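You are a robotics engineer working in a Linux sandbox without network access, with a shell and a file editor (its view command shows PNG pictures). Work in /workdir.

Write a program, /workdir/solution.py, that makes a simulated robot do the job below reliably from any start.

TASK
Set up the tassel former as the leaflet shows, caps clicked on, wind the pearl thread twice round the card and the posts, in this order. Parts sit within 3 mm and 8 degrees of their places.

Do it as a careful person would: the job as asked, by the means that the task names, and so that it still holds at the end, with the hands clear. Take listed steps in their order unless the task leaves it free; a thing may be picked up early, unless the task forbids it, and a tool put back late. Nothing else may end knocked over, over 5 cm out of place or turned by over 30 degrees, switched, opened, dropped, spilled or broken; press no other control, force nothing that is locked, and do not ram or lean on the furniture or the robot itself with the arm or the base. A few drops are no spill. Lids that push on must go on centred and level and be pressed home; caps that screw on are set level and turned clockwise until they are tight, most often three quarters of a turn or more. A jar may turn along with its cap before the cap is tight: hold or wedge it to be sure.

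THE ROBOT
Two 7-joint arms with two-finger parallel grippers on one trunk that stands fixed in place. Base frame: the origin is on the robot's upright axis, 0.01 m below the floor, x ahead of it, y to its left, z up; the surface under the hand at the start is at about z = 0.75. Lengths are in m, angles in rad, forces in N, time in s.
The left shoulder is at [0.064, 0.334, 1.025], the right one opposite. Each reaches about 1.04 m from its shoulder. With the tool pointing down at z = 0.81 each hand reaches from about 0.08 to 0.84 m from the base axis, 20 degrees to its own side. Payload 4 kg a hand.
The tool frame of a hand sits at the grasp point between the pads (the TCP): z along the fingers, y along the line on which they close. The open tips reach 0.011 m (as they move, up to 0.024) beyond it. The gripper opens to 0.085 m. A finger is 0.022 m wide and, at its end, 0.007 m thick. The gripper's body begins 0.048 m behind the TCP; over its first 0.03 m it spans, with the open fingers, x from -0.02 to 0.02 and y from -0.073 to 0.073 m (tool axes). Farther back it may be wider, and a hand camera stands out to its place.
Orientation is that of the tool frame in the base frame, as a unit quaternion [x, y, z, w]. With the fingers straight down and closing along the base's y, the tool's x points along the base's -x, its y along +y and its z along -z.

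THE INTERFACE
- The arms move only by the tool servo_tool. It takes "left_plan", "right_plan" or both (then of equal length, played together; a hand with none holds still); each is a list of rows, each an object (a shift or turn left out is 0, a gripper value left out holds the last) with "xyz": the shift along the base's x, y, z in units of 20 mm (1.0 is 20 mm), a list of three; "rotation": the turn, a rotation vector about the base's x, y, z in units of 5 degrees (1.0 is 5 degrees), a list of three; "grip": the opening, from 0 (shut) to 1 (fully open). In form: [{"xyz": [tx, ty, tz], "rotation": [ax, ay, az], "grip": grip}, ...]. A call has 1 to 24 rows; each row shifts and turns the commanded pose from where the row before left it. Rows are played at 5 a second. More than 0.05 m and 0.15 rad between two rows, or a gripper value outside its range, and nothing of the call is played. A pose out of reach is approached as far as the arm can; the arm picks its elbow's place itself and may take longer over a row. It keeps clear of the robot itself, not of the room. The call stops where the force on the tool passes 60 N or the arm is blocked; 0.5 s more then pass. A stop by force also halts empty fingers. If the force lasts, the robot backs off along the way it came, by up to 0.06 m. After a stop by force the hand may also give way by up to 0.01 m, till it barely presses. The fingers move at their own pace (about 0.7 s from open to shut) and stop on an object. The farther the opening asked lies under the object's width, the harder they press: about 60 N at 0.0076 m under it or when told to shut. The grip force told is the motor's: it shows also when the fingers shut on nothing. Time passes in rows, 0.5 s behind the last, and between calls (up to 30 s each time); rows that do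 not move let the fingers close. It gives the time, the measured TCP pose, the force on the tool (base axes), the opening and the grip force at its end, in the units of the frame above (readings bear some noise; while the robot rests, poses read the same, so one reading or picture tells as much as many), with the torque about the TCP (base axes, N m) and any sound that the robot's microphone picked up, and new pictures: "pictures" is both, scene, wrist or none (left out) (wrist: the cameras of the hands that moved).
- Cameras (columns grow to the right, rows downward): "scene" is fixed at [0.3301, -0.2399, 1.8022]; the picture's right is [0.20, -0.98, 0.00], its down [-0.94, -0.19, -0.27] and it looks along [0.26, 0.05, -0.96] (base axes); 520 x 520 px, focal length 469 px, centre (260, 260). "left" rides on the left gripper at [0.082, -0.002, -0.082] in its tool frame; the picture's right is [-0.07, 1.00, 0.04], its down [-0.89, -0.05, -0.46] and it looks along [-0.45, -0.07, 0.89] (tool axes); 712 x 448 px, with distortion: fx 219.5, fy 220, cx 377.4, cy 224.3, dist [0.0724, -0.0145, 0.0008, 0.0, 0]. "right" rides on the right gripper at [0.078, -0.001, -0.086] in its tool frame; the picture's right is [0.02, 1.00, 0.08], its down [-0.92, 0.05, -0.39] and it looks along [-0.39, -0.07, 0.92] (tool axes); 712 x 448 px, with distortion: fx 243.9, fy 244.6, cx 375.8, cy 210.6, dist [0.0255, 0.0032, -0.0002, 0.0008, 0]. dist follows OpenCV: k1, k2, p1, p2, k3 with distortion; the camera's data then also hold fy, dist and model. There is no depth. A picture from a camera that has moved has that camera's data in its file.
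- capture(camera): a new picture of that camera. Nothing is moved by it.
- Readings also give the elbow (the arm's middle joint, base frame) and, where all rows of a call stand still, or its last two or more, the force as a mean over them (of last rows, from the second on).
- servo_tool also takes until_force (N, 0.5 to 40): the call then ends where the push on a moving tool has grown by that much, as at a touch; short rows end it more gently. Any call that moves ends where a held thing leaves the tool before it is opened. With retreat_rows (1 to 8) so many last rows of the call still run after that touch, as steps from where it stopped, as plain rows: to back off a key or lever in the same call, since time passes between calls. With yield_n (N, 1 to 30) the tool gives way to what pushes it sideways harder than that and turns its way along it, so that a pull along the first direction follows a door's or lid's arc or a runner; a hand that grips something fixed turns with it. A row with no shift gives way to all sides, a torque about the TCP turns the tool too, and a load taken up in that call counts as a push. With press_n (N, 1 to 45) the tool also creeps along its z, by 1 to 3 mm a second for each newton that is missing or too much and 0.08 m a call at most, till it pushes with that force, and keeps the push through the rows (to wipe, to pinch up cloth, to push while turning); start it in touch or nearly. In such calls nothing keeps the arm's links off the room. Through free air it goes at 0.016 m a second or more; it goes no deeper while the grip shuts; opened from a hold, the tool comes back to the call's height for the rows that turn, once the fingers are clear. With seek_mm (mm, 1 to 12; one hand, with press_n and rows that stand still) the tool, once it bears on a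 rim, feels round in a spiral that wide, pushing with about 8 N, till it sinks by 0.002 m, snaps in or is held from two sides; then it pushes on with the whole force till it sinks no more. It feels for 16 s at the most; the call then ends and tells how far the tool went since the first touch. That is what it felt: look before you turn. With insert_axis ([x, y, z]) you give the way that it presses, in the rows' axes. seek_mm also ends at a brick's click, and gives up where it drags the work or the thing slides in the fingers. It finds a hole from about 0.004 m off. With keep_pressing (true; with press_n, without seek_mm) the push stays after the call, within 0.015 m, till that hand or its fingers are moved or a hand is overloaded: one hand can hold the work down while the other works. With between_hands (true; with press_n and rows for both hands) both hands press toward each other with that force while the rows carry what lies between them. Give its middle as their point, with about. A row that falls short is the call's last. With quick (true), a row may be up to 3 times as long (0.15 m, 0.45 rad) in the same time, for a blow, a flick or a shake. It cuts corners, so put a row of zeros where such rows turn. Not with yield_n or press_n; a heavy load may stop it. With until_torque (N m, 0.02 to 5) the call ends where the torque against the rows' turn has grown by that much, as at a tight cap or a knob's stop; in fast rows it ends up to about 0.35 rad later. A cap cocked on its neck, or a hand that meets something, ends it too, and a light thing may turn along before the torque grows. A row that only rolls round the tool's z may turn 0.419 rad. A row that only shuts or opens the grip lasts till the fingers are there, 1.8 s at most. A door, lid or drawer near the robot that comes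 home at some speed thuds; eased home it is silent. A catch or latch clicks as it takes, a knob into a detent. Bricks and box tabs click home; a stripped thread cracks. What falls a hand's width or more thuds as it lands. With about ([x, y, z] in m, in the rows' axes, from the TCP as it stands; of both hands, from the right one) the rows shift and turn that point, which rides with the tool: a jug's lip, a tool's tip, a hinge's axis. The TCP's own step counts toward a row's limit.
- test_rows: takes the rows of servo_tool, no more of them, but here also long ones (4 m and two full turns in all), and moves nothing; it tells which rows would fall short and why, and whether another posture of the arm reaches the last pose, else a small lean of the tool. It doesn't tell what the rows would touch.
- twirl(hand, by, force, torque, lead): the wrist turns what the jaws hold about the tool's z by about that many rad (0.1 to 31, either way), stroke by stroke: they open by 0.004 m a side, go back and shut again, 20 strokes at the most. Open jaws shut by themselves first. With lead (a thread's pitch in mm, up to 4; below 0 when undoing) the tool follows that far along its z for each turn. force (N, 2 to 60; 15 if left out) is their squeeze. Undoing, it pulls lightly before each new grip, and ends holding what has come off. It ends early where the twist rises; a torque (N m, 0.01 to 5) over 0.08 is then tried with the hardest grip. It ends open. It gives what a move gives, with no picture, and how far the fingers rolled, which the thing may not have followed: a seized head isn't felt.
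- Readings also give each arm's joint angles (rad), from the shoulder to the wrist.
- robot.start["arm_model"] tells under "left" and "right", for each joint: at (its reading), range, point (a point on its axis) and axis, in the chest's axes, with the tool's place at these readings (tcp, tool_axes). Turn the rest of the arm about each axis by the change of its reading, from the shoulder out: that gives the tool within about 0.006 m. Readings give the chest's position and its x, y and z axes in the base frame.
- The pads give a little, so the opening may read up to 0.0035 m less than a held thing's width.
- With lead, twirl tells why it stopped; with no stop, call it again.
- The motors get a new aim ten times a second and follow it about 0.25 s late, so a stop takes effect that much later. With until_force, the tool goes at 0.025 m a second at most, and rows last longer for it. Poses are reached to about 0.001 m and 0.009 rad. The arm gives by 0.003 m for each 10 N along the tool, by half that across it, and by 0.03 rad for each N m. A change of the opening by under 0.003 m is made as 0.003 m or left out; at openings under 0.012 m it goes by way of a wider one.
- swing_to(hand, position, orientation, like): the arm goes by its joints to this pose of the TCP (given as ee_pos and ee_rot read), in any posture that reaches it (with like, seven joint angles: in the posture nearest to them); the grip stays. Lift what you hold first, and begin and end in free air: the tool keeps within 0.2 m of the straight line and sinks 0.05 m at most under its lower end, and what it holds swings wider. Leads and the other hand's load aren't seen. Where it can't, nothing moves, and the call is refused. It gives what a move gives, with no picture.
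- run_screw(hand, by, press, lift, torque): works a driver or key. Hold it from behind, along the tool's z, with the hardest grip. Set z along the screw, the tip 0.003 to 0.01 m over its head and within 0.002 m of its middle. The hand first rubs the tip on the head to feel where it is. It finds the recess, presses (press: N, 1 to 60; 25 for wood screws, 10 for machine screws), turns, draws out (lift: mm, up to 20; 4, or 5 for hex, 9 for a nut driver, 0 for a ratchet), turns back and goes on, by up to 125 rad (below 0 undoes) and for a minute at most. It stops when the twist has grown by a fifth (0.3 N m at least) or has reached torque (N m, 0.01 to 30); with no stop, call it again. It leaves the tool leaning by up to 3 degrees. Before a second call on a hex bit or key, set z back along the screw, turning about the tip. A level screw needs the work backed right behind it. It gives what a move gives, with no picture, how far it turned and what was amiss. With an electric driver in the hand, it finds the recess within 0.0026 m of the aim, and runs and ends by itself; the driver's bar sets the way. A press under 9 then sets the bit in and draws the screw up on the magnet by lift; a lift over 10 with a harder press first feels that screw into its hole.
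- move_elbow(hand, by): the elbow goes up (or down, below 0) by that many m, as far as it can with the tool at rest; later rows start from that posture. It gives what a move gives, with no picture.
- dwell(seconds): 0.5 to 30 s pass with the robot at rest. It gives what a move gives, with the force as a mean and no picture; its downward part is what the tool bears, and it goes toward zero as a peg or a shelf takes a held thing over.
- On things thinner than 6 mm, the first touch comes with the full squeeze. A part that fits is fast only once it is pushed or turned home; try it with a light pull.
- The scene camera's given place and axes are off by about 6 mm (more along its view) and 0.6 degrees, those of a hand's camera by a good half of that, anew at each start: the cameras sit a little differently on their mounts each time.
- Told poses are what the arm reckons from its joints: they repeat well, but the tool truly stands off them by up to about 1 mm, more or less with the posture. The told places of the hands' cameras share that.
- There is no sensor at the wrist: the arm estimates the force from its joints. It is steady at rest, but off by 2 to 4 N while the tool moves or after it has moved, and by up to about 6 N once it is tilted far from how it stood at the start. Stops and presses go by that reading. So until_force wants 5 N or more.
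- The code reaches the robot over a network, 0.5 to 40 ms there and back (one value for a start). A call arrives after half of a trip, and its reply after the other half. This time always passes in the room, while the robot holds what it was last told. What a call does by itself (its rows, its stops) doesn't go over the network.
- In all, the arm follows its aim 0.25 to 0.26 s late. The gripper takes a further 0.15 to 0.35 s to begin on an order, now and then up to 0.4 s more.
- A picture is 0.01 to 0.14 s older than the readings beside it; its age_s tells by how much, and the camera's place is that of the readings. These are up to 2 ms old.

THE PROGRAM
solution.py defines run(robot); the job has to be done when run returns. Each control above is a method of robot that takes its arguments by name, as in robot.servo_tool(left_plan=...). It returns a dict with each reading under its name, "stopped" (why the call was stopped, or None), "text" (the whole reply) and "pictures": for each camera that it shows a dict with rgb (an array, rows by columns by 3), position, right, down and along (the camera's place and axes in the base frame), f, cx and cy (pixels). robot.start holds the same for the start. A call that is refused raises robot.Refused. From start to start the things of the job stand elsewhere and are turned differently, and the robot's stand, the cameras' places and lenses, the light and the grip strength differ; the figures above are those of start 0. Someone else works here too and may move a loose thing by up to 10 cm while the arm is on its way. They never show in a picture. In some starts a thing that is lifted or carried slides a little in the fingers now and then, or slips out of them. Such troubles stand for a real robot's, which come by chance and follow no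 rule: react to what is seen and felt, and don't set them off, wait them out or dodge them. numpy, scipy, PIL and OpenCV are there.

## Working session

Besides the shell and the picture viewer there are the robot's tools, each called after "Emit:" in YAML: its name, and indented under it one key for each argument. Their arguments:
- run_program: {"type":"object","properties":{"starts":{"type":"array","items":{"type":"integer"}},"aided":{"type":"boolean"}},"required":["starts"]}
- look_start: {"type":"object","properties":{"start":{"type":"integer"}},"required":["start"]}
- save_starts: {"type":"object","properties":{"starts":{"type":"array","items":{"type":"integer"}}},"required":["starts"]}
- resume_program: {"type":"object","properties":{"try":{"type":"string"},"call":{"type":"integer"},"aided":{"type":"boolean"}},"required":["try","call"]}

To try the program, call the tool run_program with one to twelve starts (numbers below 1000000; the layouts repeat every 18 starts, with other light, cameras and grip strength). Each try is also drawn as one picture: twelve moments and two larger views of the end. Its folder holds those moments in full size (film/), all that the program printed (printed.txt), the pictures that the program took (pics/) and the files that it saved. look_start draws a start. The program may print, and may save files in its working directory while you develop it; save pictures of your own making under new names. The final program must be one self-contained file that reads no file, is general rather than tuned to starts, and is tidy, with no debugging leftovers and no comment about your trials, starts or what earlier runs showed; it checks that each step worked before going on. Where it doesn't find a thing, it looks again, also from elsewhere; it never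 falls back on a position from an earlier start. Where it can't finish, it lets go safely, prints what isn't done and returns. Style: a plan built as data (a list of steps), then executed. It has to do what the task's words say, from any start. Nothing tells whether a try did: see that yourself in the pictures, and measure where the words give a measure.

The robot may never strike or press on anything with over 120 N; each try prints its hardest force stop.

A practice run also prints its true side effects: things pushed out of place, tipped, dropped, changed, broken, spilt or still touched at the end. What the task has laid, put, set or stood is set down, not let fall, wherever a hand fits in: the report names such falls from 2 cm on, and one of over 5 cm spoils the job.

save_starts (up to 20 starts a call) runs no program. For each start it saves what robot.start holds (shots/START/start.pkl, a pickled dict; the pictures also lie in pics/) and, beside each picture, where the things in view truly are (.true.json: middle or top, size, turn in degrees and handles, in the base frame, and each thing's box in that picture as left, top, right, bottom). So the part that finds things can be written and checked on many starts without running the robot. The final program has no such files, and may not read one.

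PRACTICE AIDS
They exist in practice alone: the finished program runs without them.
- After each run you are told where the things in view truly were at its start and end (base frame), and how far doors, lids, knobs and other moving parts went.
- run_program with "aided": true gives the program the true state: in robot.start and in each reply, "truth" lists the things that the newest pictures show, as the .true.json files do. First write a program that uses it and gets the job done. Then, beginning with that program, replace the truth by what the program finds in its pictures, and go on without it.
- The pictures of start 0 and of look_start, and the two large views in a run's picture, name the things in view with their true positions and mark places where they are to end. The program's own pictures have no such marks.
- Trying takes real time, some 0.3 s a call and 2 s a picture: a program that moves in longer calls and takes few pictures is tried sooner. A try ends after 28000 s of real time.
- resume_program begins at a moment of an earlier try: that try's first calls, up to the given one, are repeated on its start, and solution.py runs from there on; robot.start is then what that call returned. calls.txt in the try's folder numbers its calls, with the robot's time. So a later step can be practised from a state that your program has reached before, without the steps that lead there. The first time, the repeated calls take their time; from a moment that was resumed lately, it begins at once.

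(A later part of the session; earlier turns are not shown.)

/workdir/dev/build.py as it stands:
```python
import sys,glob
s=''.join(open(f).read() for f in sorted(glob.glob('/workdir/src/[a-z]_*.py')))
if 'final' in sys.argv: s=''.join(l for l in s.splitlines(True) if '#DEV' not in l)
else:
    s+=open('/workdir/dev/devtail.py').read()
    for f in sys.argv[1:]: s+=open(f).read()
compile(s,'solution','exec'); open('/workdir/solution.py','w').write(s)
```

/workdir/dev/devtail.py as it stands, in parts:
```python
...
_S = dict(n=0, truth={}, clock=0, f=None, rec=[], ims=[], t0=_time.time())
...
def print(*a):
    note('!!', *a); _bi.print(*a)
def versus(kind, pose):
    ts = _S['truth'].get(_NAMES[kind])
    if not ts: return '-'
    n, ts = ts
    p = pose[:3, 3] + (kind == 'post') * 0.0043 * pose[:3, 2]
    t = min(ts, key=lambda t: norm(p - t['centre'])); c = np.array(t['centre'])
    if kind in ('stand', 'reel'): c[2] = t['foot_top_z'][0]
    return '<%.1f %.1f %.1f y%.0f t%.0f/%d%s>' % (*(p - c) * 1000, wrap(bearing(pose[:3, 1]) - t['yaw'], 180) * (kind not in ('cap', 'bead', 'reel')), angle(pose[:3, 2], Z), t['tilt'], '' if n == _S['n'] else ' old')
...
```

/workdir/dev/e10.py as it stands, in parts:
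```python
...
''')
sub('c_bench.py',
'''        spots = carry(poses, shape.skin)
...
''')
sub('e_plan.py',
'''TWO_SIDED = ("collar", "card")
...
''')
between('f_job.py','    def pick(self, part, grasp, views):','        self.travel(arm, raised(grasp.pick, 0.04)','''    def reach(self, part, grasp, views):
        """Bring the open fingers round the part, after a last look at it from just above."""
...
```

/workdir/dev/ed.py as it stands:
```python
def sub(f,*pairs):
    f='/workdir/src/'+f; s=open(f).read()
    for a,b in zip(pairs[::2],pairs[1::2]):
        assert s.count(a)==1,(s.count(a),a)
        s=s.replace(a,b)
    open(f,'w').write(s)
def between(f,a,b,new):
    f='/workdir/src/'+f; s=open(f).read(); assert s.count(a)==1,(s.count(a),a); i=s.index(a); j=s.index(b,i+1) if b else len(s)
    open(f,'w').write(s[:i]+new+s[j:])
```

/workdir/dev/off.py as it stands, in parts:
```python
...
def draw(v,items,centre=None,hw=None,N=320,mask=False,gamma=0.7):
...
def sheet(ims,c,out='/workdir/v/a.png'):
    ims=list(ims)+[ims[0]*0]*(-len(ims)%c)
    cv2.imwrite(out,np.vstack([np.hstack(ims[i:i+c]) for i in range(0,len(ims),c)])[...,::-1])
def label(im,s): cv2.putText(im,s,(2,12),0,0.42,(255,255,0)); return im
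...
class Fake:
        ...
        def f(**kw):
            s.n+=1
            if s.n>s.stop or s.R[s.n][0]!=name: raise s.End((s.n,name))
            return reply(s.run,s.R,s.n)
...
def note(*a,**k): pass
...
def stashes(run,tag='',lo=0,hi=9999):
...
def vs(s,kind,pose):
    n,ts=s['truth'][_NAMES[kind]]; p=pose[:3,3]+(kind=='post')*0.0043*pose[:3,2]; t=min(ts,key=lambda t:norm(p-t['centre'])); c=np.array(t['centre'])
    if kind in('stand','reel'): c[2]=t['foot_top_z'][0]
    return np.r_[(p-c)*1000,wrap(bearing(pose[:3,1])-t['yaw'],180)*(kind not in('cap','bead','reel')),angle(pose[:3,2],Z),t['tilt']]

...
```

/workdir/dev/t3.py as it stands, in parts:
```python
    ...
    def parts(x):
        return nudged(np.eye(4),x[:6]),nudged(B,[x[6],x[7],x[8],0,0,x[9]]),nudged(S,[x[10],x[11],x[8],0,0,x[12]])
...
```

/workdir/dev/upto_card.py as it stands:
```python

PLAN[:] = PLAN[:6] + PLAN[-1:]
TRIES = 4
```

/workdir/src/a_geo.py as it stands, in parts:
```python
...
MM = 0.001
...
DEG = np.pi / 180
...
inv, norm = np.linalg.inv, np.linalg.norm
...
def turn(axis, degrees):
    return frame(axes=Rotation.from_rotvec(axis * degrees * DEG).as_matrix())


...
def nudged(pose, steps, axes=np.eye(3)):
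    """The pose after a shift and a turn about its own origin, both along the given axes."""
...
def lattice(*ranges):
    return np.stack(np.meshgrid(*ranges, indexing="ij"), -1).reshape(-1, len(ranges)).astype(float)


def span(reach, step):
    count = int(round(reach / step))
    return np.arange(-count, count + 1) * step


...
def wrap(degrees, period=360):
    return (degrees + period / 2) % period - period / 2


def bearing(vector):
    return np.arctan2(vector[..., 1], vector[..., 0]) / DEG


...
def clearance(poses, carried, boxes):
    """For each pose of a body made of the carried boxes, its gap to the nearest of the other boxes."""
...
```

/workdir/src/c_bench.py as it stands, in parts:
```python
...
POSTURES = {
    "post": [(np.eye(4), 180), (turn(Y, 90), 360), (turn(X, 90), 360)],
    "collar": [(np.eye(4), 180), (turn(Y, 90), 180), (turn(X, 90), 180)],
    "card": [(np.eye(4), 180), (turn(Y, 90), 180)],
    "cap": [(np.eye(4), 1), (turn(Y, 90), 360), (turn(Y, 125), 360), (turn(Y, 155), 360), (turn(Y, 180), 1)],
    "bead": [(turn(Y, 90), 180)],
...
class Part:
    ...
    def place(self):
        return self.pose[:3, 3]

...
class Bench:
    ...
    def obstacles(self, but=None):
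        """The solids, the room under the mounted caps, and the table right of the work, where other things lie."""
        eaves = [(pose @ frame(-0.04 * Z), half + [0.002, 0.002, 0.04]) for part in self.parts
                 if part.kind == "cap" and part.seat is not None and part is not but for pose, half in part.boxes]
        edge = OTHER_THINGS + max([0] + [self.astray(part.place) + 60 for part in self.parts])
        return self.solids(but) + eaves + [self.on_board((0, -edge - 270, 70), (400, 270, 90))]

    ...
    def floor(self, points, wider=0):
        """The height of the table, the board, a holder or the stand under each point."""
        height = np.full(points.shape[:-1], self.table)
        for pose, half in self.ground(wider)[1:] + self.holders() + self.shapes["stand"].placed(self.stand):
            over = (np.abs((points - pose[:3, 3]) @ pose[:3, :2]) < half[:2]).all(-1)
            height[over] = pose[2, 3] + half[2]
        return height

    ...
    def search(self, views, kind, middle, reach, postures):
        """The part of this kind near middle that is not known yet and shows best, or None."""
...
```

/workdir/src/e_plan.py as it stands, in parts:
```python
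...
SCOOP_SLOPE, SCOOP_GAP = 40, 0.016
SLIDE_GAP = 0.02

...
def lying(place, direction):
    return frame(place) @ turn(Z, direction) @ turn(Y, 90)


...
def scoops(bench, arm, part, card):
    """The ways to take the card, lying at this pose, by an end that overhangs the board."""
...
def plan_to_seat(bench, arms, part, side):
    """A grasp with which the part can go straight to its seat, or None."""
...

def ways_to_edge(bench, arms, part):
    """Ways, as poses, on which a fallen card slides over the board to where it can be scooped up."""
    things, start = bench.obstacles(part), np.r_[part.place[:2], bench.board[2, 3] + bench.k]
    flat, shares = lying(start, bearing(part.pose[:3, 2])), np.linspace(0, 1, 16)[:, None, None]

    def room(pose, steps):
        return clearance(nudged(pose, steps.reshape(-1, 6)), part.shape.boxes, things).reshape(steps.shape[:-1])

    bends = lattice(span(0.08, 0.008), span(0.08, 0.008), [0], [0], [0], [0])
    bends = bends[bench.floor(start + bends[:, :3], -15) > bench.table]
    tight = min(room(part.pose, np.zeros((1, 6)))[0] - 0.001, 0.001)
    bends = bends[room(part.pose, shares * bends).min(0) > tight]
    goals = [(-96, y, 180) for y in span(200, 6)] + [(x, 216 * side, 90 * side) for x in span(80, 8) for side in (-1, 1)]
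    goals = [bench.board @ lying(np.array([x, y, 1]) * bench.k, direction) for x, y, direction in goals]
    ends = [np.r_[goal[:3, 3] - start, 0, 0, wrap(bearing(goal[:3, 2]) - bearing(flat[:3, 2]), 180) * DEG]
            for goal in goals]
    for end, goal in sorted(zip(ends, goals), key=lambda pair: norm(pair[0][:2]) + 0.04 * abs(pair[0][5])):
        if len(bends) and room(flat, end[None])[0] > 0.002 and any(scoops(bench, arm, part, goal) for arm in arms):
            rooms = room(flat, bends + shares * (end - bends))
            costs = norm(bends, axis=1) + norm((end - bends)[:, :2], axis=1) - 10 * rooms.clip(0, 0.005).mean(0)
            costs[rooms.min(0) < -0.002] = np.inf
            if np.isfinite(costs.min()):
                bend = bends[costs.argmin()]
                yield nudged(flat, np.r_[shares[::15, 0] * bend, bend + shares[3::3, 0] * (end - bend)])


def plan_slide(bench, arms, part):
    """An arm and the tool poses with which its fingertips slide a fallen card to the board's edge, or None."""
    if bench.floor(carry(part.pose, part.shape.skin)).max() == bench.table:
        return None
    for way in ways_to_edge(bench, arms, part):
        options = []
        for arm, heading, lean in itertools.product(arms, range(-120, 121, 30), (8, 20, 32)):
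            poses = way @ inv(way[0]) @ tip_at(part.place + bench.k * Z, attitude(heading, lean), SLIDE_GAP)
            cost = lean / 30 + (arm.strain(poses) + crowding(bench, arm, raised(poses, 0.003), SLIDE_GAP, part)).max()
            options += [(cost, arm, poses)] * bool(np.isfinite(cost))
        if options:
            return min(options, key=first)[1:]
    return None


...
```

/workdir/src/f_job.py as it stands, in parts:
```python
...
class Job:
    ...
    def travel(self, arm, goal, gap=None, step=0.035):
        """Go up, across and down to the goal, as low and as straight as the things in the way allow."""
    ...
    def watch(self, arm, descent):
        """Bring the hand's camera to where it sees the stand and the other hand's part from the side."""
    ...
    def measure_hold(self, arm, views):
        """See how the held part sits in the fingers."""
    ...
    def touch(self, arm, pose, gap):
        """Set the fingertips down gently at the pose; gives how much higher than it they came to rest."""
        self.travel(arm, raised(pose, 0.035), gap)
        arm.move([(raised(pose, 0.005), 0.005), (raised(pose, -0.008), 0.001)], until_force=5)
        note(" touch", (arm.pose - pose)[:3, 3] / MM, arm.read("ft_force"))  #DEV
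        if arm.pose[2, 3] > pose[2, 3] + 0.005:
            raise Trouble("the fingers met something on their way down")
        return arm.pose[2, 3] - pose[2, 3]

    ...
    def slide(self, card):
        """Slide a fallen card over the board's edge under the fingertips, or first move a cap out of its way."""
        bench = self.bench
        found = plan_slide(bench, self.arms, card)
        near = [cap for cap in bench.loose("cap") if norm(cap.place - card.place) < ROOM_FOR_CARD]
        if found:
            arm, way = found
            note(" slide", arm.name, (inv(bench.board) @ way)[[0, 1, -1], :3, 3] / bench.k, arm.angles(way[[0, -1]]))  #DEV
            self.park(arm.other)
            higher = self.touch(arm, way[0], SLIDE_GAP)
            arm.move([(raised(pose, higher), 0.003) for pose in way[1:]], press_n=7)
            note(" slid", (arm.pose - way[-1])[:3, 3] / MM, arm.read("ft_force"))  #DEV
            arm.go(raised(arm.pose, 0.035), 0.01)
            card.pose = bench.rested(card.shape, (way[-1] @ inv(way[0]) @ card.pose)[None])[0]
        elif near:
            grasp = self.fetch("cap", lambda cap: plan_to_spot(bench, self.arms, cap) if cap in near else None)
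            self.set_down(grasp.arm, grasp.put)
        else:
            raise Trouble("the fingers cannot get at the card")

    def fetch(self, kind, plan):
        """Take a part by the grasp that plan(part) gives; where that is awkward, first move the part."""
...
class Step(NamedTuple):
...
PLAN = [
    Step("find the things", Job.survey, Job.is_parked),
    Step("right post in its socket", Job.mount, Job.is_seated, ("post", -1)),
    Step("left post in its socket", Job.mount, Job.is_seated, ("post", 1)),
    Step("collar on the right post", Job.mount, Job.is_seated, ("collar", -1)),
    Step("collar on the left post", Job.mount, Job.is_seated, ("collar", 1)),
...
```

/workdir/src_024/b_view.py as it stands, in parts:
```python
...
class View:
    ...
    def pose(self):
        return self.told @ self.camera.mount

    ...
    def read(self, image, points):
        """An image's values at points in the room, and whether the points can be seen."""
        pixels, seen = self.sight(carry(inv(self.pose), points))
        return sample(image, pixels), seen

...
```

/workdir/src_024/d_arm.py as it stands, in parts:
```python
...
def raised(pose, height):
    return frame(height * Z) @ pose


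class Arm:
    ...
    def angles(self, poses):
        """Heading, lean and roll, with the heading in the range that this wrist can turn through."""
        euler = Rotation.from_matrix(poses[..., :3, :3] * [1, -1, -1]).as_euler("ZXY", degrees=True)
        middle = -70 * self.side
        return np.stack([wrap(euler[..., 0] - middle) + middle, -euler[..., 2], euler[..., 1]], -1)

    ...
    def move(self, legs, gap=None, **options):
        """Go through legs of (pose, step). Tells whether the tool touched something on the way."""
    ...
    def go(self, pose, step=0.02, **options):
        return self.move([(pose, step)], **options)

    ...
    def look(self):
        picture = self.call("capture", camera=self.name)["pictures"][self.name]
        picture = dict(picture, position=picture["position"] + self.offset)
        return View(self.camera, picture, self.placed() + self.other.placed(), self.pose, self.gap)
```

View /workdir/v/a.png

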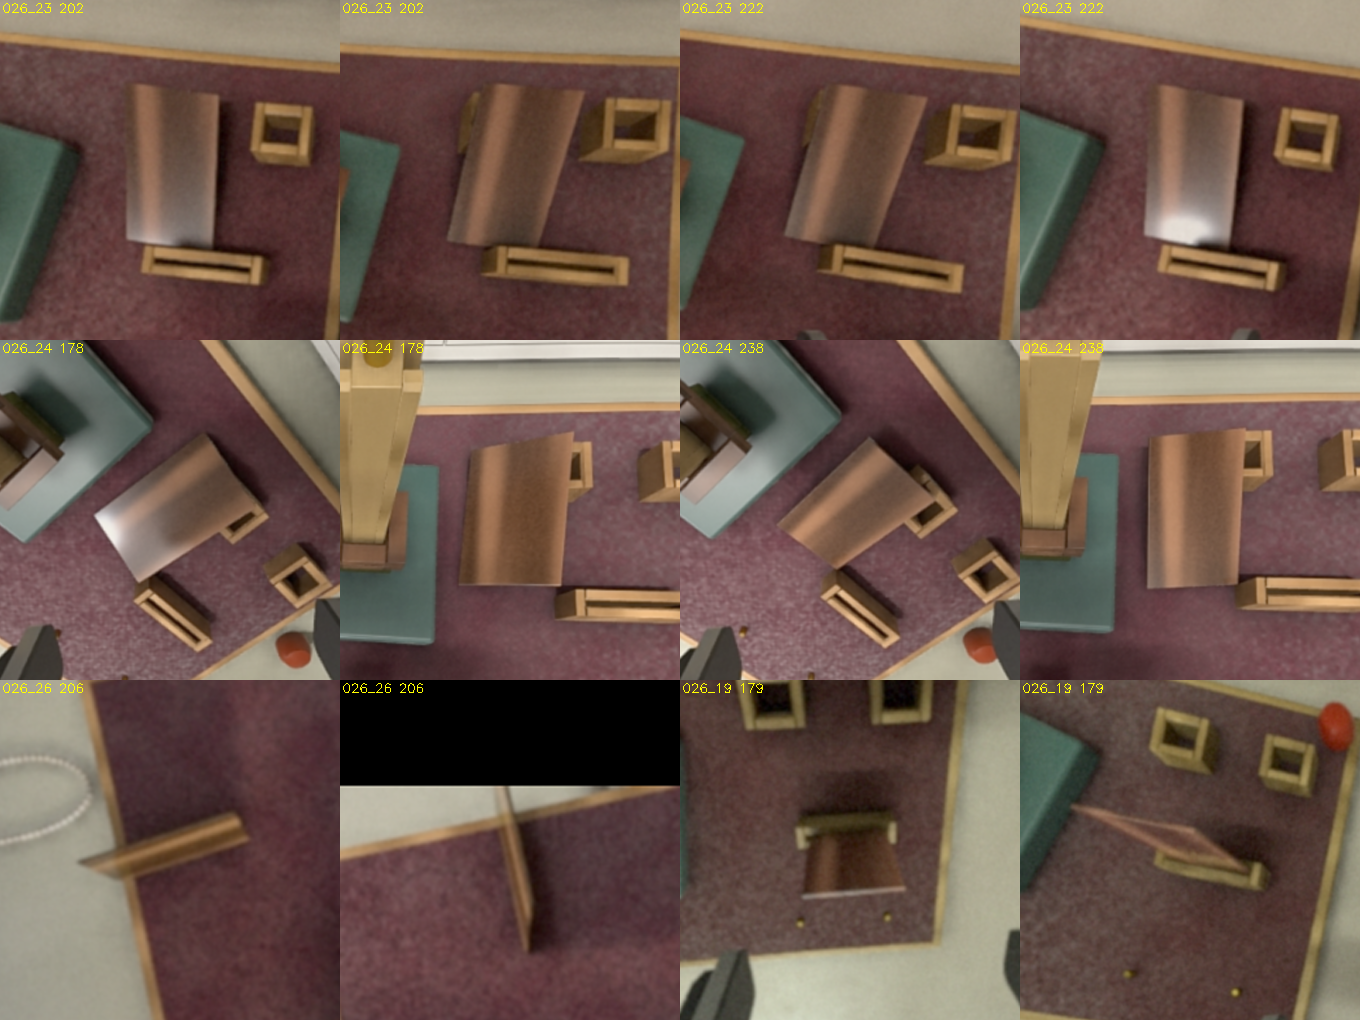

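```bash
cd /workdir/dev; sed -n '/^def clearance/,/^def /p' ../src/a_geo.py; grep -n "^POST_HOLDERS\|^CARD_HOLDER\|^SOCKET_Y" ../src/a_geo.py; cat ed.py; cat t73.py
```

```text
def clearance(poses, carried, boxes):
    """For each pose of a body made of the carried boxes, its gap to the nearest of the other boxes."""
    moved = np.concatenate([poses @ local for local, _ in carried])
    halves = np.repeat([half for _, half in carried], len(poses), 0)
    least = np.full(len(moved), 0.1)
    for pose, half in boxes:
        local = inv(pose) @ moved
        near = norm(np.maximum(np.abs(local[:, :3, 3]) - half, 0), axis=1) - norm(halves, axis=1) < least
        own = np.swapaxes(local[near, :3, :3], 1, 2)
        crossed = np.cross(own[:, :, None], np.eye(3)).reshape(-1, 9, 3)
        axes = unit(np.concatenate([own, own * 0 + np.eye(3), crossed + 1e-9], 1))
        gaps = (np.abs(axes @ local[near, :3, 3:]) - np.abs(axes) @ half[:, None]
                - np.abs(axes @ local[near, :3, :3]) @ halves[near, :, None])
        least[near] = np.minimum(least[near], gaps.max((1, 2)))
    return least.reshape(len(carried), -1).min(0)


# ---------------------------------------------------------------- models

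class Shape:
    """A body as solid boxes, short edge pieces and sample points on its surface."""

    def __init__(self, scale, colour=None, trust=1):
        self.k, self.colour, self.trust = scale * MM, colour, trust
        self.boxes, self.hollows = [], []
        self.ends, self.faces = np.zeros((0, 2, 3)), np.zeros((0, 2, 3))
        self.smooth = np.zeros(0, bool)
        self.skin, self.area = np.zeros((0, 3)), np.zeros((0, 3))

    def edge(self, a, b, face, other, step, smooth=False):
        """An edge between two faces; a smooth one shows only on the silhouette."""
        count = max(1, int(round(norm(b - a) / step)))
        knots = np.linspace(a, b, count + 1) * self.k
        self.ends = np.r_[self.ends, np.stack([knots[:-1], knots[1:]], 1)]
        self.faces = np.r_[self.faces, [[face, other]] * count]
        self.smooth = np.r_[self.smooth, [smooth] * count]

    def ring(self, middle, half, face, side, step):
        """A level rectangle of edges; its side faces look out (1) or in (-1), or it is flat (0)."""
        for out, along in ((X, Y), (-X, Y), (Y, X), (-Y, X)):
            mid, reach = middle + out * [*half, 0], along * [*half, 0]
            self.edge(mid - reach, mid + reach, face, out * side if side else face, step)

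    def solid(self, middle, half, patch=None):
        middle, half = np.array(middle, float), np.array(half, float)
        self.boxes.append((frame(middle * self.k), half * self.k))
        for axis, sign in itertools.product(range(3), (-1, 1)) if patch else ():
            counts = np.maximum(1, np.round(2 * half / patch)).astype(int)
            ranges = [((np.arange(n) + 0.5) / n * 2 - 1) * h for n, h in zip(counts, half)]
            ranges[axis] = [sign * half[axis]]
            points = lattice(*ranges) + middle
            area = np.eye(3)[axis] * sign * 4 * half.prod() / half[axis] / len(points)
            self.skin = np.r_[self.skin, points * self.k]
            self.area = np.r_[self.area, [area] * len(points)]

    def block(self, middle, half, step, patch=None):
        self.solid(middle, half, patch)
        middle, half = np.array(middle, float), np.array(half, float)
        for up in (Z, -Z):
            self.ring(middle + up * half, half[:2], up, 1, step)
        for a, b in itertools.product((X, -X), (Y, -Y)):
            self.edge(middle + (a + b - Z) * half, middle + (a + b + Z) * half, a, b, step)

    def turned(self, profile, sectors):
        """A body of revolution from (radius, height) pairs, bottom to top."""
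        around = np.arange(sectors) * 2 * np.pi / sectors
        mesh = np.array([[[r * np.cos(t), r * np.sin(t), z] for t in around] for r, z in profile])
        beside = np.roll(mesh, -1, 1)
        area = np.cross(beside[:-1] - mesh[1:], beside[1:] - mesh[:-1]) / 2
        face = unit(area)
        for i, j in np.ndindex(face.shape[:2]):
            if i:
                self.edge(mesh[i, j], beside[i, j], face[i - 1, j], face[i, j], np.inf, True)
            if profile[i][1] != profile[i + 1][1]:
                self.edge(mesh[i, j], mesh[i + 1, j], face[i, j - 1], face[i, j], np.inf, True)
        middles = (mesh[1:] + mesh[:-1] + beside[1:] + beside[:-1]) / 4
        self.skin = np.r_[self.skin, middles.reshape(-1, 3) * self.k]
        self.area = np.r_[self.area, area.reshape(-1, 3)]

    def hollow(self, middle, face, around):
        """A hole or groove, which looks darker than the points around it."""
        self.hollows.append((np.array([middle, *(middle + np.array(around))]) * self.k, face))

    def placed(self, pose):
        return [(pose @ local, half) for local, half in self.boxes]


SOCKET_Y = 29.8
POST_HOLDERS = ((70, -134.7), (70, -199.4))
CARD_HOLDER = (-3, -168)
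STUDS = ((-80, -130.5), (-80, -194.5))


def make_shapes(scale):
178:SOCKET_Y = 29.8
179:POST_HOLDERS = ((70, -134.7), (70, -199.4))
180:CARD_HOLDER = (-3, -168)
def sub(f,*pairs):
    f='/workdir/src/'+f; s=open(f).read()
    for a,b in zip(pairs[::2],pairs[1::2]):
        assert s.count(a)==1,(s.count(a),a)
        s=s.replace(a,b)
    open(f,'w').write(s)
def between(f,a,b,new):
    f='/workdir/src/'+f; s=open(f).read(); assert s.count(a)==1,(s.count(a),a); i=s.index(a); j=s.index(b,i+1) if b else len(s)
    open(f,'w').write(s[:i]+new+s[j:])
from off import *
for st in (19,23,24,25,26,28):
  for tag in ('hunt card','inspect card'):
    for i,(s,job,V,part) in enumerate(stashes('025_%d'%st,tag)):
        t=s['truth']['laminate former card'][1][0]; b=job.bench
        if t['tilt']<30 or i>2: continue
        if part in b.parts: b.parts.remove(part)
        t0=time.time(); o=b.search(V,'card',s['more'].get('middle',np.array(t['centre'])),s['more'].get('reach',.14),POSTURES['card'])
        print(st,tag,s['n'],'%.0fs'%(time.time()-t0),np.array(b.last[:6]),o and vs(s,'card',o.pose),end=' ')
        if o:
            b.parts.append(o); t0=time.time(); f=plan_slide(b,job.arms,o)
            print('\n     %.0fs'%(time.time()-t0),f and (f[0].name,((inv(b.board)@f[1])[[0,1,-1],:2,3]/b.k).round().tolist(),f[0].angles(f[1][[0,-1]]).round().tolist()),end='')
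        print(flush=True)
```

```bash
cd /workdir/dev; cat > e11.py <<'E'
from ed import *
between('e_plan.py','def ways_to_edge(','def plan_slide(','''def ways_to_edge(bench, arms, part):
    """Ways, as poses, on which a fallen card slides over the board to where it can be scooped up.

    Each has a bend, and keeps clear of all things but the low ones that the card lies on.
    """
    start, column = np.r_[part.place[:2], bench.board[2, 3] + bench.k], [(np.eye(4), np.array([30, 24, 40]) * bench.k)]
    flat, shares = lying(start, bearing(part.pose[:3, 2])), np.linspace(0, 1, 16)[:, None, None]
    things = [(pose, half) for pose, half in bench.obstacles(part) if pose[2, 3] + half[2] > start[2] + 0.025
              or clearance(flat[None], column, [(pose, half)])[0] > -0.005]

    def room(steps, boxes):
        return clearance(nudged(flat, steps.reshape(-1, 6)), column, boxes).reshape(steps.shape[:-1])

    bends = lattice(span(0.08, 0.005), span(0.08, 0.005), [0], [0], [0], [0])
    bends = bends[bench.floor(start + bends[:, :3], -15) > bench.table]
    bends = bends[room(shares * bends, things).min(0) > min(room(np.zeros((1, 6)), things)[0], 0) - 0.0015]
    goals = [(-96, y, 180) for y in span(200, 6)]
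    goals += [(x, 216 * side, 90 * side) for x in span(80, 8) for side in (-1, 1)]
    goals = [bench.board @ lying(np.array([x, y, 1]) * bench.k, direction) for x, y, direction in goals]
    ends = [np.r_[goal[:3, 3] - start, 0, 0, wrap(bearing(goal[:3, 2]) - bearing(flat[:3, 2]), 180) * DEG]
            for goal in goals]
    for end, goal in sorted(zip(ends, goals), key=lambda pair: norm(pair[0][:2]) + 0.04 * abs(pair[0][5])):
        if room(end[None], bench.obstacles(part))[0] > 0.002 and any(scoops(bench, arm, part, goal) for arm in arms):
            ways = np.r_[shares[::5] * bends, bends + shares[1:] * (end - bends)]
            costs = norm(np.diff(ways[..., :2], axis=0), axis=2).sum(0)
            costs -= 10 * room(ways, bench.obstacles(part)).clip(-0.01, 0.005).mean(0)
            costs[room(ways[4:], things).min(0) < -0.002] = np.inf
            if np.isfinite(costs).any():
                yield nudged(flat, ways[::3, costs.argmin()])


''')
sub('c_bench.py','"card": [(np.eye(4), 180), (turn(Y, 90), 180)],','"card": [(np.eye(4), 180), (turn(Y, 90), 180), (turn(X, 90), 180)],')
sub('f_job.py','''        arm.move([(raised(pose, 0.005), 0.005), (raised(pose, -0.008), 0.001)], until_force=5)''','''        arm.move([(raised(pose, 0.008), 0.005), (raised(pose, -0.008), 0.001)], until_force=5)''',
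'''        if arm.pose[2, 3] > pose[2, 3] + 0.005:''','''        if arm.pose[2, 3] > pose[2, 3] + 0.009:''',
'''            arm.move([(raised(pose, higher), 0.003) for pose in way[1:]], press_n=7)
            note(" slid", (arm.pose - way[-1])[:3, 3] / MM, arm.read("ft_force"))  #DEV
''','''            for pose in way:
                arm.go(raised(pose, (arm.pose - pose)[2, 3]), 0.003, press_n=5, insert_axis=[0, 0, -1])
                note(" slid", (arm.pose - pose)[:3, 3] / MM, arm.read("ft_force"), arm.reading["text"][:0])  #DEV
                arm.look(); note("    card", versus("card", pose @ inv(way[0]) @ card.pose))  #DEV
''','higher = self.touch(arm, way[0], SLIDE_GAP)','self.touch(arm, way[0], SLIDE_GAP)')
E
python3 e11.py; cat > t73.py <<'E'
from off import *
for run in sys.argv[1:]:
  for tag in ('hunt card',):
    for i,(s,job,V,part) in enumerate(stashes(run,tag)):
        t=s['truth']['laminate former card'][1][0]; b=job.bench
        if t['tilt']<30 or i>1: continue
        if part in b.parts: b.parts.remove(part)
        t0=time.time(); o=b.search(V,'card',s['more'].get('middle',np.array(t['centre'])),s['more'].get('reach',.14),POSTURES['card'])
        print(run,tag,s['n'],'%.0fs'%(time.time()-t0),np.array(b.last[:6]),o and vs(s,'card',o.pose),end=' ')
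        if o and o.flat:
            b.parts.append(o); t0=time.time(); f=plan_slide(b,job.arms,o)
            print('\n     %.0fs'%(time.time()-t0),f and (f[0].name,((inv(b.board)@f[1])[[0,1,-1],:2,3]/b.k).round().tolist(),f[0].angles(f[1][[0,-1]]).round().tolist()),end='')
        print(flush=True)
E
python3 t73.py 025_19 025_23 025_24 025_25 025_26 025_28 026_23 026_24 026_26
```

```text
025_19 hunt card 179 6s [0.59 0.46 0.17 0.17 0.12 0.11] [  1.54  -0.28   0.99   0.11  78.6  103.  ] 
     1s ('right', [[-43.0, -165.0], [-80.0, -160.0], [-92.0, -160.0]], [[30.0, 8.0, 0.0], [30.0, 8.0, 0.0]])
025_19 hunt card 195 15s [0.56 0.35 0.44 0.3  0.19 0.15] [  1.41   0.01   1.26   0.11  78.92 103.  ] 
     1s ('right', [[-43.0, -165.0], [-80.0, -160.0], [-92.0, -160.0]], [[30.0, 8.0, 0.0], [30.0, 8.0, 0.0]])
025_23 hunt card 159 6s [0.78 0.59 0.17 0.17 0.16 0.14] [-0.76  0.55 -1.57 -0.23 95.21 84.  ] 
     1s ('right', [[-55.0, -141.0], [-88.0, -160.0], [-91.0, -161.0]], [[0.0, 8.0, 0.0], [1.0, 8.0, 0.0]])
025_24 hunt card 169 8s [0.84 0.73 0.25 0.15 0.12 0.1 ] [-1.68 -1.52 -0.25  0.16 90.03 90.  ] 
     1s ('right', [[-36.0, -105.0], [-42.0, -95.0], [-96.0, -97.0]], [[90.0, 8.0, 0.0], [85.0, 8.0, 0.0]])
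025_25 hunt card 190 6s [0.71 0.68 0.25 0.12 0.02 0.  ] [ 0.13 -0.58 -0.63  0.43 92.21 87.  ] 
     1s ('right', [[-24.0, -125.0], [-88.0, -78.0], [-97.0, -103.0]], [[0.0, 20.0, 0.0], [46.0, 20.0, 0.0]])
025_26 hunt card 177 9s [0.84 0.6  0.13 0.1  0.07 0.03] [ 1.16  0.44 -1.1  -0.54 90.54 90.  ] 
     1s ('right', [[-64.0, 170.0], [-64.0, 170.0], [-68.0, 217.0]], [[30.0, 8.0, 0.0], [21.0, 8.0, 0.0]])
025_28 hunt card 173 6s [0.74 0.24 0.27 0.25 0.18 0.15] [-0.38  0.26 -0.65 -0.12 89.4  90.  ] 
     6s None
026_23 hunt card 195 5s [0.68 0.47 0.18 0.17 0.14 0.13] [ -0.78   0.16  -0.76   0.13 106.4   73.  ] 
     1s ('right', [[36.0, -143.0], [38.0, -112.0], [-102.0, -103.0]], [[0.0, 32.0, 0.0], [2.0, 32.0, 0.0]])
026_23 hunt card 243 20s [0.44 0.27 0.25 0.25 0.2  0.17] [120.8  511.2  -22.66  13.49  89.61  74.  ] 
     0s None
026_24 hunt card 172 7s [0.78 0.48 0.24 0.21 0.17 0.1 ] [-1.82 -1.51 -0.82 -0.3  88.03 88.  ] 
     1s ('right', [[45.0, -111.0], [-39.0, -98.0], [-96.0, -103.0]], [[120.0, 20.0, 0.0], [125.0, 20.0, 0.0]])
026_26 hunt card 190 9s [0.64 0.13 0.06 0.21 0.07 0.03] [ 0.45 -0.48 -0.97 81.78 88.84 90.  ] 
026_26 hunt card 206 17s [0.65 0.27 0.18 0.28 0.19 0.12] [ 0.45 -1.   -0.64 57.49 89.43 90.  ] 
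```

```bash
cd /workdir/dev; cat > only_card.py <<'E'

def _card_test(job):
    for _ in range(3):
        grasp = job.fetch("card", lambda part: plan_to_seat(job.bench, job.arms, part, 0))
        job.travel(grasp.arm, raised(grasp.put, 0.09), step=0.03)
        job.measure_hold(grasp.arm, [grasp.arm.look(), job.watch(grasp.arm.other, 0.09)])
        return True
PLAN[:] = PLAN[:1] + [Step("card", _card_test, lambda job: any(arm.part for arm in job.arms))]
TRIES = 3
E
sed -i 's/TRIES = 4/TRIES = 3/' upto_card.py; python3 build.py drop.py only_card.py
```

```text
(no output)
```

Emit:
run_program:
  starts: [23,24]
  aided: true

```text
start 23: the program ran to its end; ended at 635 s after 313 calls; force stops 0; side effects: none; picture: runs/027_start23/film.png
truly, at the start (base frame, m): grooved post middle [0.721, -0.301, 0.814], turned 102.0 degrees; post collar middle [0.572, 0.047, 0.759], turned 112.0 degrees; grooved post middle [0.685, -0.402, 0.814], turned 84.0 degrees; post collar middle [0.586, -0.015, 0.761], turned -67.0 degrees; laminate former card middle [0.643, -0.354, 0.794], turned -97.0 degrees; red post cap middle [0.528, -0.463, 0.754], turned 84.0 degrees; red post cap middle [0.546, -0.073, 0.754], turned 60.0 degrees; pearl thread middle [0.913, 0.178, 0.748]; card top [0.688, -0.172, 0.831], turned 73.0 degrees; winding stand middle [0.679, -0.2, 0.772], turned -107.0 degrees; maroon winding board middle [0.665, -0.191, 0.759], turned -97.0 degrees
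truly, at the end (base frame, m): grooved post middle [0.713, -0.311, 0.814], turned 100.0 degrees; post collar middle [0.571, 0.044, 0.759], turned 102.0 degrees; grooved post middle [0.675, -0.411, 0.814], turned 83.0 degrees; post collar middle [0.585, -0.021, 0.761], turned -69.0 degrees; laminate former card middle [0.576, -0.339, 0.756], turned -50.0 degrees; red post cap middle [0.528, -0.463, 0.754], turned 84.0 degrees; red post cap middle [0.537, -0.073, 0.754], turned 52.0 degrees; pearl thread middle [0.913, 0.178, 0.748]; card top [0.683, -0.181, 0.831], turned 71.0 degrees; pink kurti middle [0.622, -0.722, 0.777], its own corners (two of the hem, then the upper outer ends) [[0.627, -0.643, 0.746], [0.627, -0.716, 0.746], [0.519, -0.76, 0.746], [0.705, -0.677, 0.746]], the middle of its top edge [0.59, -0.803, 0.75], 20% lying open; winding stand middle [0.674, -0.209, 0.772], turned -109.0 degrees; maroon winding board middle [0.66, -0.199, 0.759], turned -98.0 degrees; teal end bead middle [0.833, 0.348, 0.754], turned 64.0 degrees
TEST: fingers opened on purpose at [ 0.669 -0.242  0.954]
card: the card slipped out of the fingers
card: the card is not where it was
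card: the card does not come to lie as needed
Not done:

start 24: the program ran to its end; ended at 1091 s after 548 calls; force stops 0; side effects: none; picture: runs/027_start24/film.png
truly, at the start (base frame, m): grooved post middle [0.704, -0.286, 0.806], turned 74.0 degrees; post collar middle [0.678, 0.093, 0.751], turned 139.0 degrees; grooved post middle [0.727, -0.344, 0.806], turned 89.0 degrees; post collar middle [0.53, -0.288, 0.75], turned -67.0 degrees; laminate former card middle [0.658, -0.312, 0.787], turned -91.0 degrees; red post cap middle [0.595, -0.183, 0.757], turned 62.0 degrees; red post cap middle [0.686, -0.405, 0.748], turned 171.0 degrees; pearl thread middle [0.726, 0.164, 0.743]; card top [0.688, -0.124, 0.823], turned 88.0 degrees; maroon winding board middle [0.665, -0.151, 0.752], turned -91.0 degrees; winding stand middle [0.687, -0.152, 0.766], turned -92.0 degrees; teal end bead middle [0.634, 0.253, 0.749], turned 129.0 degrees; pink kurti middle [0.671, -0.685, 0.771], its own corners (two of the hem, then the upper outer ends) [[0.668, -0.605, 0.741], [0.675, -0.678, 0.74], [0.571, -0.732, 0.74], [0.749, -0.632, 0.74]], the middle of its top edge [0.646, -0.768, 0.744], 20% lying open
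truly, at the end (base frame, m): grooved post middle [0.704, -0.286, 0.806], turned 74.0 degrees; post collar middle [0.678, 0.094, 0.75], turned 139.0 degrees; grooved post middle [0.727, -0.344, 0.806], turned 89.0 degrees; post collar middle [0.529, -0.288, 0.75], turned -68.0 degrees; laminate former card middle [0.623, -0.23, 0.758], turned 30.0 degrees; red post cap middle [0.594, -0.182, 0.757], turned 62.0 degrees; red post cap middle [0.686, -0.405, 0.748], turned 171.0 degrees; pearl thread middle [0.726, 0.164, 0.743]; card top [0.688, -0.124, 0.823], turned 87.0 degrees; teal end bead middle [0.634, 0.253, 0.749], turned 129.0 degrees; pink kurti middle [0.671, -0.685, 0.771], its own corners (two of the hem, then the upper outer ends) [[0.668, -0.605, 0.741], [0.675, -0.678, 0.74], [0.571, -0.732, 0.74], [0.749, -0.632, 0.74]], the middle of its top edge [0.646, -0.768, 0.744], 20% lying open; maroon winding board middle [0.665, -0.151, 0.752], turned -91.0 degrees; winding stand middle [0.686, -0.152, 0.766], turned -93.0 degrees
TEST: fingers opened on purpose at [ 0.685 -0.159  0.968]
card: the card slipped out of the fingers
card: the card does not come to lie as needed
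card: the card does not come to lie as needed
Not done:
```

```bash
cd /workdir; for s in 23 24; do echo "=== $s"; sed -n '/TEST/,$p' runs/027_start$s/log.txt | cut -c1-170 | head -48; done; cd dev; cat > t74.py <<'E'
from off import *
ims=[]
for run in sys.argv[2:]:
    for i,(s,job,V,p) in enumerate(stashes(run,'inspect card')):
        t=s['truth']['laminate former card'][1][0]; c=np.array(t['centre'])
        if t['tilt']<20 or i>int(sys.argv[1]): continue
        ims.append(label(draw(V[0],[],c,0.09,260),'%s %d t%d'%(run,s['n'],t['tilt'])))
sheet(ims,5)
E
python3 t74.py 5 027_23 027_24
```

```text
=== 23
#49 !! TEST: fingers opened on purpose at [0.67 -0.24 0.95]
#51 !! card: the card slipped out of the fingers
#57 hunt card [0.76 0.61 0.20 0.11 0.07 0.06] <-0.1 -0.5 -1.1 y-1 t90/90>
#65 inspect card [0.73 0.05] <-0.6 -0.7 -1.5 y-0 t90/90>
#65  slide right [[-29.1 -118.0 28.1] [-36.9 -139.4 28.1] [-91.4 -161.6 28.1]] [[60.0 8.0 0.00] [-2.2 8.0 0.00]]
#67  touch [-0.21 0.20 1.25] [-1.20 -2.7 0.60]
#68  slid [0.59 0.20 1.15] [-2.5 -3.0 3.3] 
#69     card <-0.6 -0.7 -1.5 y-0 t90/90>
#70  slid [1.69 6.2 1.25] [2.3 6.6 5.2] 
#71     card <-2.6 -7.7 -1.5 y1 t90/90>
#72  slid [-1.01 -5.3 1.05] [1.20 0.60 5.0] 
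#73     card <-1.2 2.1 -1.5 y-9 t90/90>
#74  slid [0.14 -0.91 0.75] [2.2 -1.30 3.3] 
#75     card <-4.8 -2.2 -1.5 y-18 t90/90>
#76  slid [0.96 -0.27 1.05] [2.5 0.10 4.8] 
#77     card <-12.4 -2.5 -1.5 y-29 t90/90>
#78  slid [2.2 0.36 0.95] [5.6 -0.10 4.9] 
#79     card <-22.0 -2.8 -1.5 y-39 t90/90>
#80  slid [1.21 1.93 1.05] [6.4 2.3 6.0] 
#81     card <-23.6 -5.0 -1.5 y-51 t90/90>
#89 inspect card [0.16 0.06] <-13.6 -12.3 -0.9 y-0 t91/90>
#89  search [0.42 0.20 0.21 0.25 0.18] <97.5 -118.2 26.5 y36 t0/90>
#95 inspect card [0.09] <93.1 -111.3 25.7 y10 t2/90>
#95  search [0.33 0.24 0.19 0.20 0.16] <131.5 29.5 35.9 y80 t2/90>
#101 inspect card [0.18] <123.1 22.8 36.1 y-58 t1/90>
#101  search [0.25 0.23 0.20 0.20 0.16] None
#101 !! card: the card is not where it was
#107 hunt card [0.44 0.40 0.33 0.30 0.29 0.26] <-32.1 151.5 16.1 y83 t78/90>
#115 inspect card [-0.02 0.19] <-32.3 146.0 14.9 y77 t78/90>
#115  search [0.69 0.29 0.33 0.17 0.09] <-0.3 0.5 -0.8 y0 t89/90>
#123 inspect card [0.66 0.04] <-0.5 -0.0 -1.0 y-0 t90/90>
#123  slide right [[-74.8 -149.7 28.6] [-88.2 -166.6 28.6] [-92.8 -158.6 28.6]] [[90.0 8.0 0.00] [39.8 8.0 0.00]]
#125  touch [-0.53 -0.24 0.75] [-0.30 -0.10 1.80]
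#126  slid [-0.33 -0.54 0.65] [0.20 -0.20 3.9] 
#127     card <-0.5 -0.0 -1.0 y-0 t90/90>
#128  slid [1.57 0.96 0.75] [0.90 1.60 4.0] 
#129     card <-3.5 -3.0 -1.0 y-0 t90/90>
#130  slid [-1.01 -0.96 0.65] [0.50 -1.40 4.1] 
#131     card <-3.9 -1.0 -1.0 y-9 t90/90>
#132  slid [-0.06 -3.3 0.75] [-1.50 -4.7 7.1] 
#133     card <-5.3 1.0 -1.0 y-20 t90/90>
#134  slid [0.44 1.79 0.55] [0.40 -4.5 2.2] 
#135     card <-6.7 3.0 -1.0 y-30 t90/90>
#136  slid [0.70 0.66 0.45] [-0.10 -2.5 3.2] 
#137     card <-7.1 6.0 -1.0 y-39 t90/90>
#138  slid [0.16 -0.17 0.65] [0.90 -2.6 5.7] 
#139     card <-8.6 8.0 -1.0 y-49 t90/90>
#148 inspect card [0.63 0.07] <-0.7 -0.1 -1.4 y0 t90/90>
=== 24
#50 !! TEST: fingers opened on purpose at [0.69 -0.16 0.97]
#51    heard/stop thud None
#52 !! card: the card slipped out of the fingers
#60 hunt card [0.53 0.30 0.25 0.34 0.20 0.18] <-1.2 -2.0 -3.6 y0 t122/128>
#66 inspect card [0.15 -0.05 0.79] <-1.6 -1.2 -0.1 y-1 t128/128>
#66  push right [0.72 -0.19 0.82] [28.4 22.0 -0.00] [-0.08 -0.08 0.00]
#70  pushed [-0.08 -0.08 -0.00] [0.90 -0.60 0.50]
#78 inspect card [-0.18 -0.16 -0.14] <-21.1 -54.7 7.6 y24 t88/107>
#78  search [0.94 0.74 0.17 0.14 0.10] <-0.6 -0.4 -0.5 y-1 t74/107>
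#84 inspect card [-0.04 0.97 0.29] <-0.7 -0.4 -0.3 y-1 t74/107>
#84  slide right [[-6.8 -74.0 42.5] [-53.2 -101.6 42.5] [-94.3 -67.5 42.5]] [[0.00 8.0 0.00] [68.0 8.0 0.00]]
#86  touch [-0.29 0.60 2.3] [1.00 -0.40 1.20]
#87  slid [-0.19 0.20 2.2] [0.70 0.40 3.2] 
#88     card <-1.7 -0.4 -2.3 y-2 t74/90>
#89  slid [-0.19 -0.40 -11.5] [1.00 -1.00 1.00] 
#90     card <-30.7 -18.4 0.7 y-1 t74/90>
#91  slid [-0.16 -1.15 -15.0] [0.20 -1.00 2.9] 
#92     card <-36.8 -12.5 0.7 y10 t74/90>
#93  slid [2.4 0.36 -15.1] [2.6 -1.10 3.1] 
#94     card <-42.9 -6.6 1.7 y22 t74/90>
#95  slid [0.92 1.48 -15.1] [3.9 0.90 5.7] 
#96     card <-50.0 -0.8 1.7 y35 t74/90>
#97  slid [-0.48 -0.43 -15.1] [3.6 -0.50 4.2] 
#98     card <-57.1 5.1 1.7 y49 t74/90>
#99  slid [-0.53 -1.42 -15.0] [2.8 -2.1 5.3] 
#100     card <-64.2 11.0 1.7 y62 t74/90>
#109 inspect card [0.02 -0.04] <-56.3 19.3 -12.1 y-26 t90/90>
#109  search [0.89 0.35 0.10 0.07 0.06] <-1.3 -0.7 -0.6 y0 t90/90>
#115 inspect card [0.94 0.28] <-1.5 -0.9 -0.8 y0 t90/90>
#115  slide right [[-27.7 -78.4 39.9] [-53.5 -94.9 39.9] [-98.8 -80.1 39.9]] [[60.0 8.0 0.00] [124.2 8.0 0.00]]
#117  touch [-0.68 -0.12 2.3] [0.00 -0.40 1.10]
#118  slid [0.22 -0.12 2.2] [-1.60 -0.90 3.4] 
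#119     card <-1.5 -0.9 -2.8 y-3 t90/95>
#120  slid [0.02 -0.32 -4.9] [0.40 0.30 0.80] 
#121     card <-25.5 -15.9 -0.8 y-2 t90/90>
#122  slid [0.36 0.68 -8.1] [0.90 0.80 0.90] 
#123     card <-33.1 -12.8 -0.8 y11 t90/90>
#124  slid [-0.04 0.19 -12.1] [1.70 -0.30 -0.40] 
#125     card <-40.7 -9.7 -0.8 y24 t90/90>
#126  slid [2.2 -0.57 -12.5] [3.1 -1.20 4.2] 
#127     card <-48.3 -6.6 0.2 y37 t90/90>
#128  slid [1.17 -1.60 -12.6] [3.7 -5.1 6.4] 
#129     card <-55.9 -3.6 0.2 y50 t90/90>
#130  slid [-0.63 -0.12 -12.3] [2.9 -2.3 5.1] 
#131     card <-63.5 -0.5 0.2 y62 t90/90>
#141 inspect card [0.00 -0.05] <-55.8 7.8 -11.3 y-28 t89/90>
#141  search [0.87 0.47 0.06 0.04 0.04] <-1.0 -0.9 -0.1 y0 t91/90>
#147 inspect card [0.93 0.25] <-1.2 -1.0 0.1 y-0 t90/90>
```

View /workdir/v/a.png

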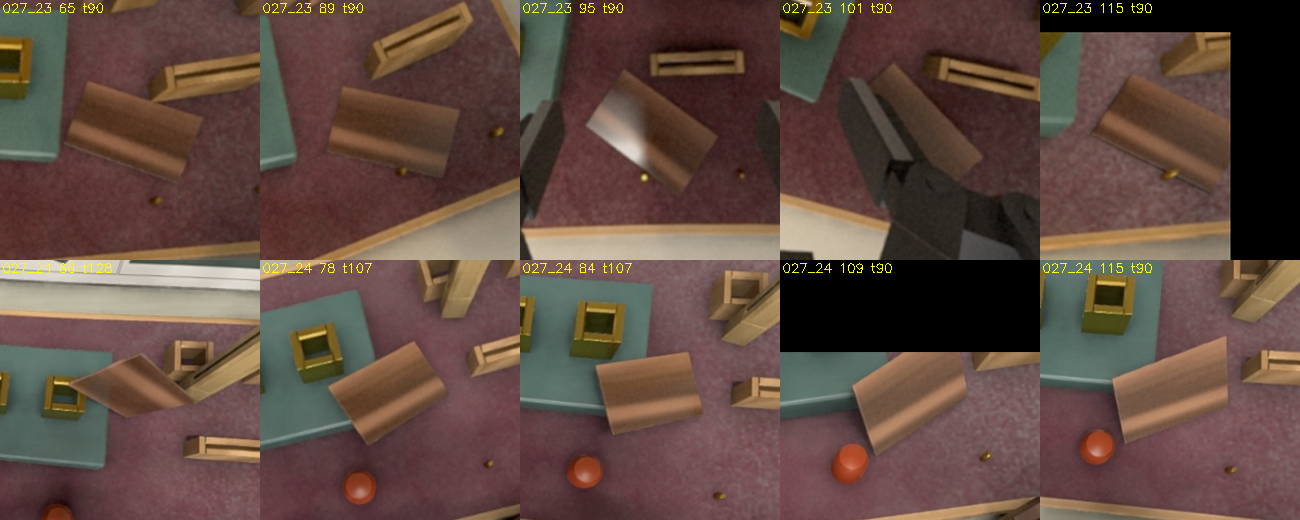

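```bash
cd /workdir/dev; cat > e12.py <<'E'
from ed import *
sub('e_plan.py','SLIDE_GAP = 0.02','SLIDE_GAP = 0.044',
'''        for arm, heading, lean in itertools.product(arms, range(-120, 121, 30), (8, 20, 32)):''',
'''        for arm, heading, lean in itertools.product(arms, bearing(way[0, :3, 2]) + np.array([90, -90]), (8, 20, 32)):''')
sub('f_job.py','press_n=5, insert_axis=[0, 0, -1])','press_n=9, insert_axis=[0, 0, -1])','arm.reading["text"][:0]','arm.read("wrist_torque"), arm.angles(arm.pose)')
E
python3 e12.py; python3 mkdrop.py "{19:('card',0,0.05,(-10,150,50),(55,20,25)), 20:('card',0,0.05,(0,150,50),(90,20,-25)), 21:('card',0,0.05,(0,150,50),(110,20,-25)), 22:('card',0,0.05,(0,150,50),(60,20,-25))}"
cat >> only_card.py <<'E'
TRIES = 3
_slide = Job.slide
def _slide2(job, card):
    _S['slides'] = _S.get('slides', 0) + 1
    if _S['slides'] > 4: raise RuntimeError('enough')
    _slide(job, card)
Job.slide = _slide2
E
python3 build.py drop.py only_card.py
```

```text
(no output)
```

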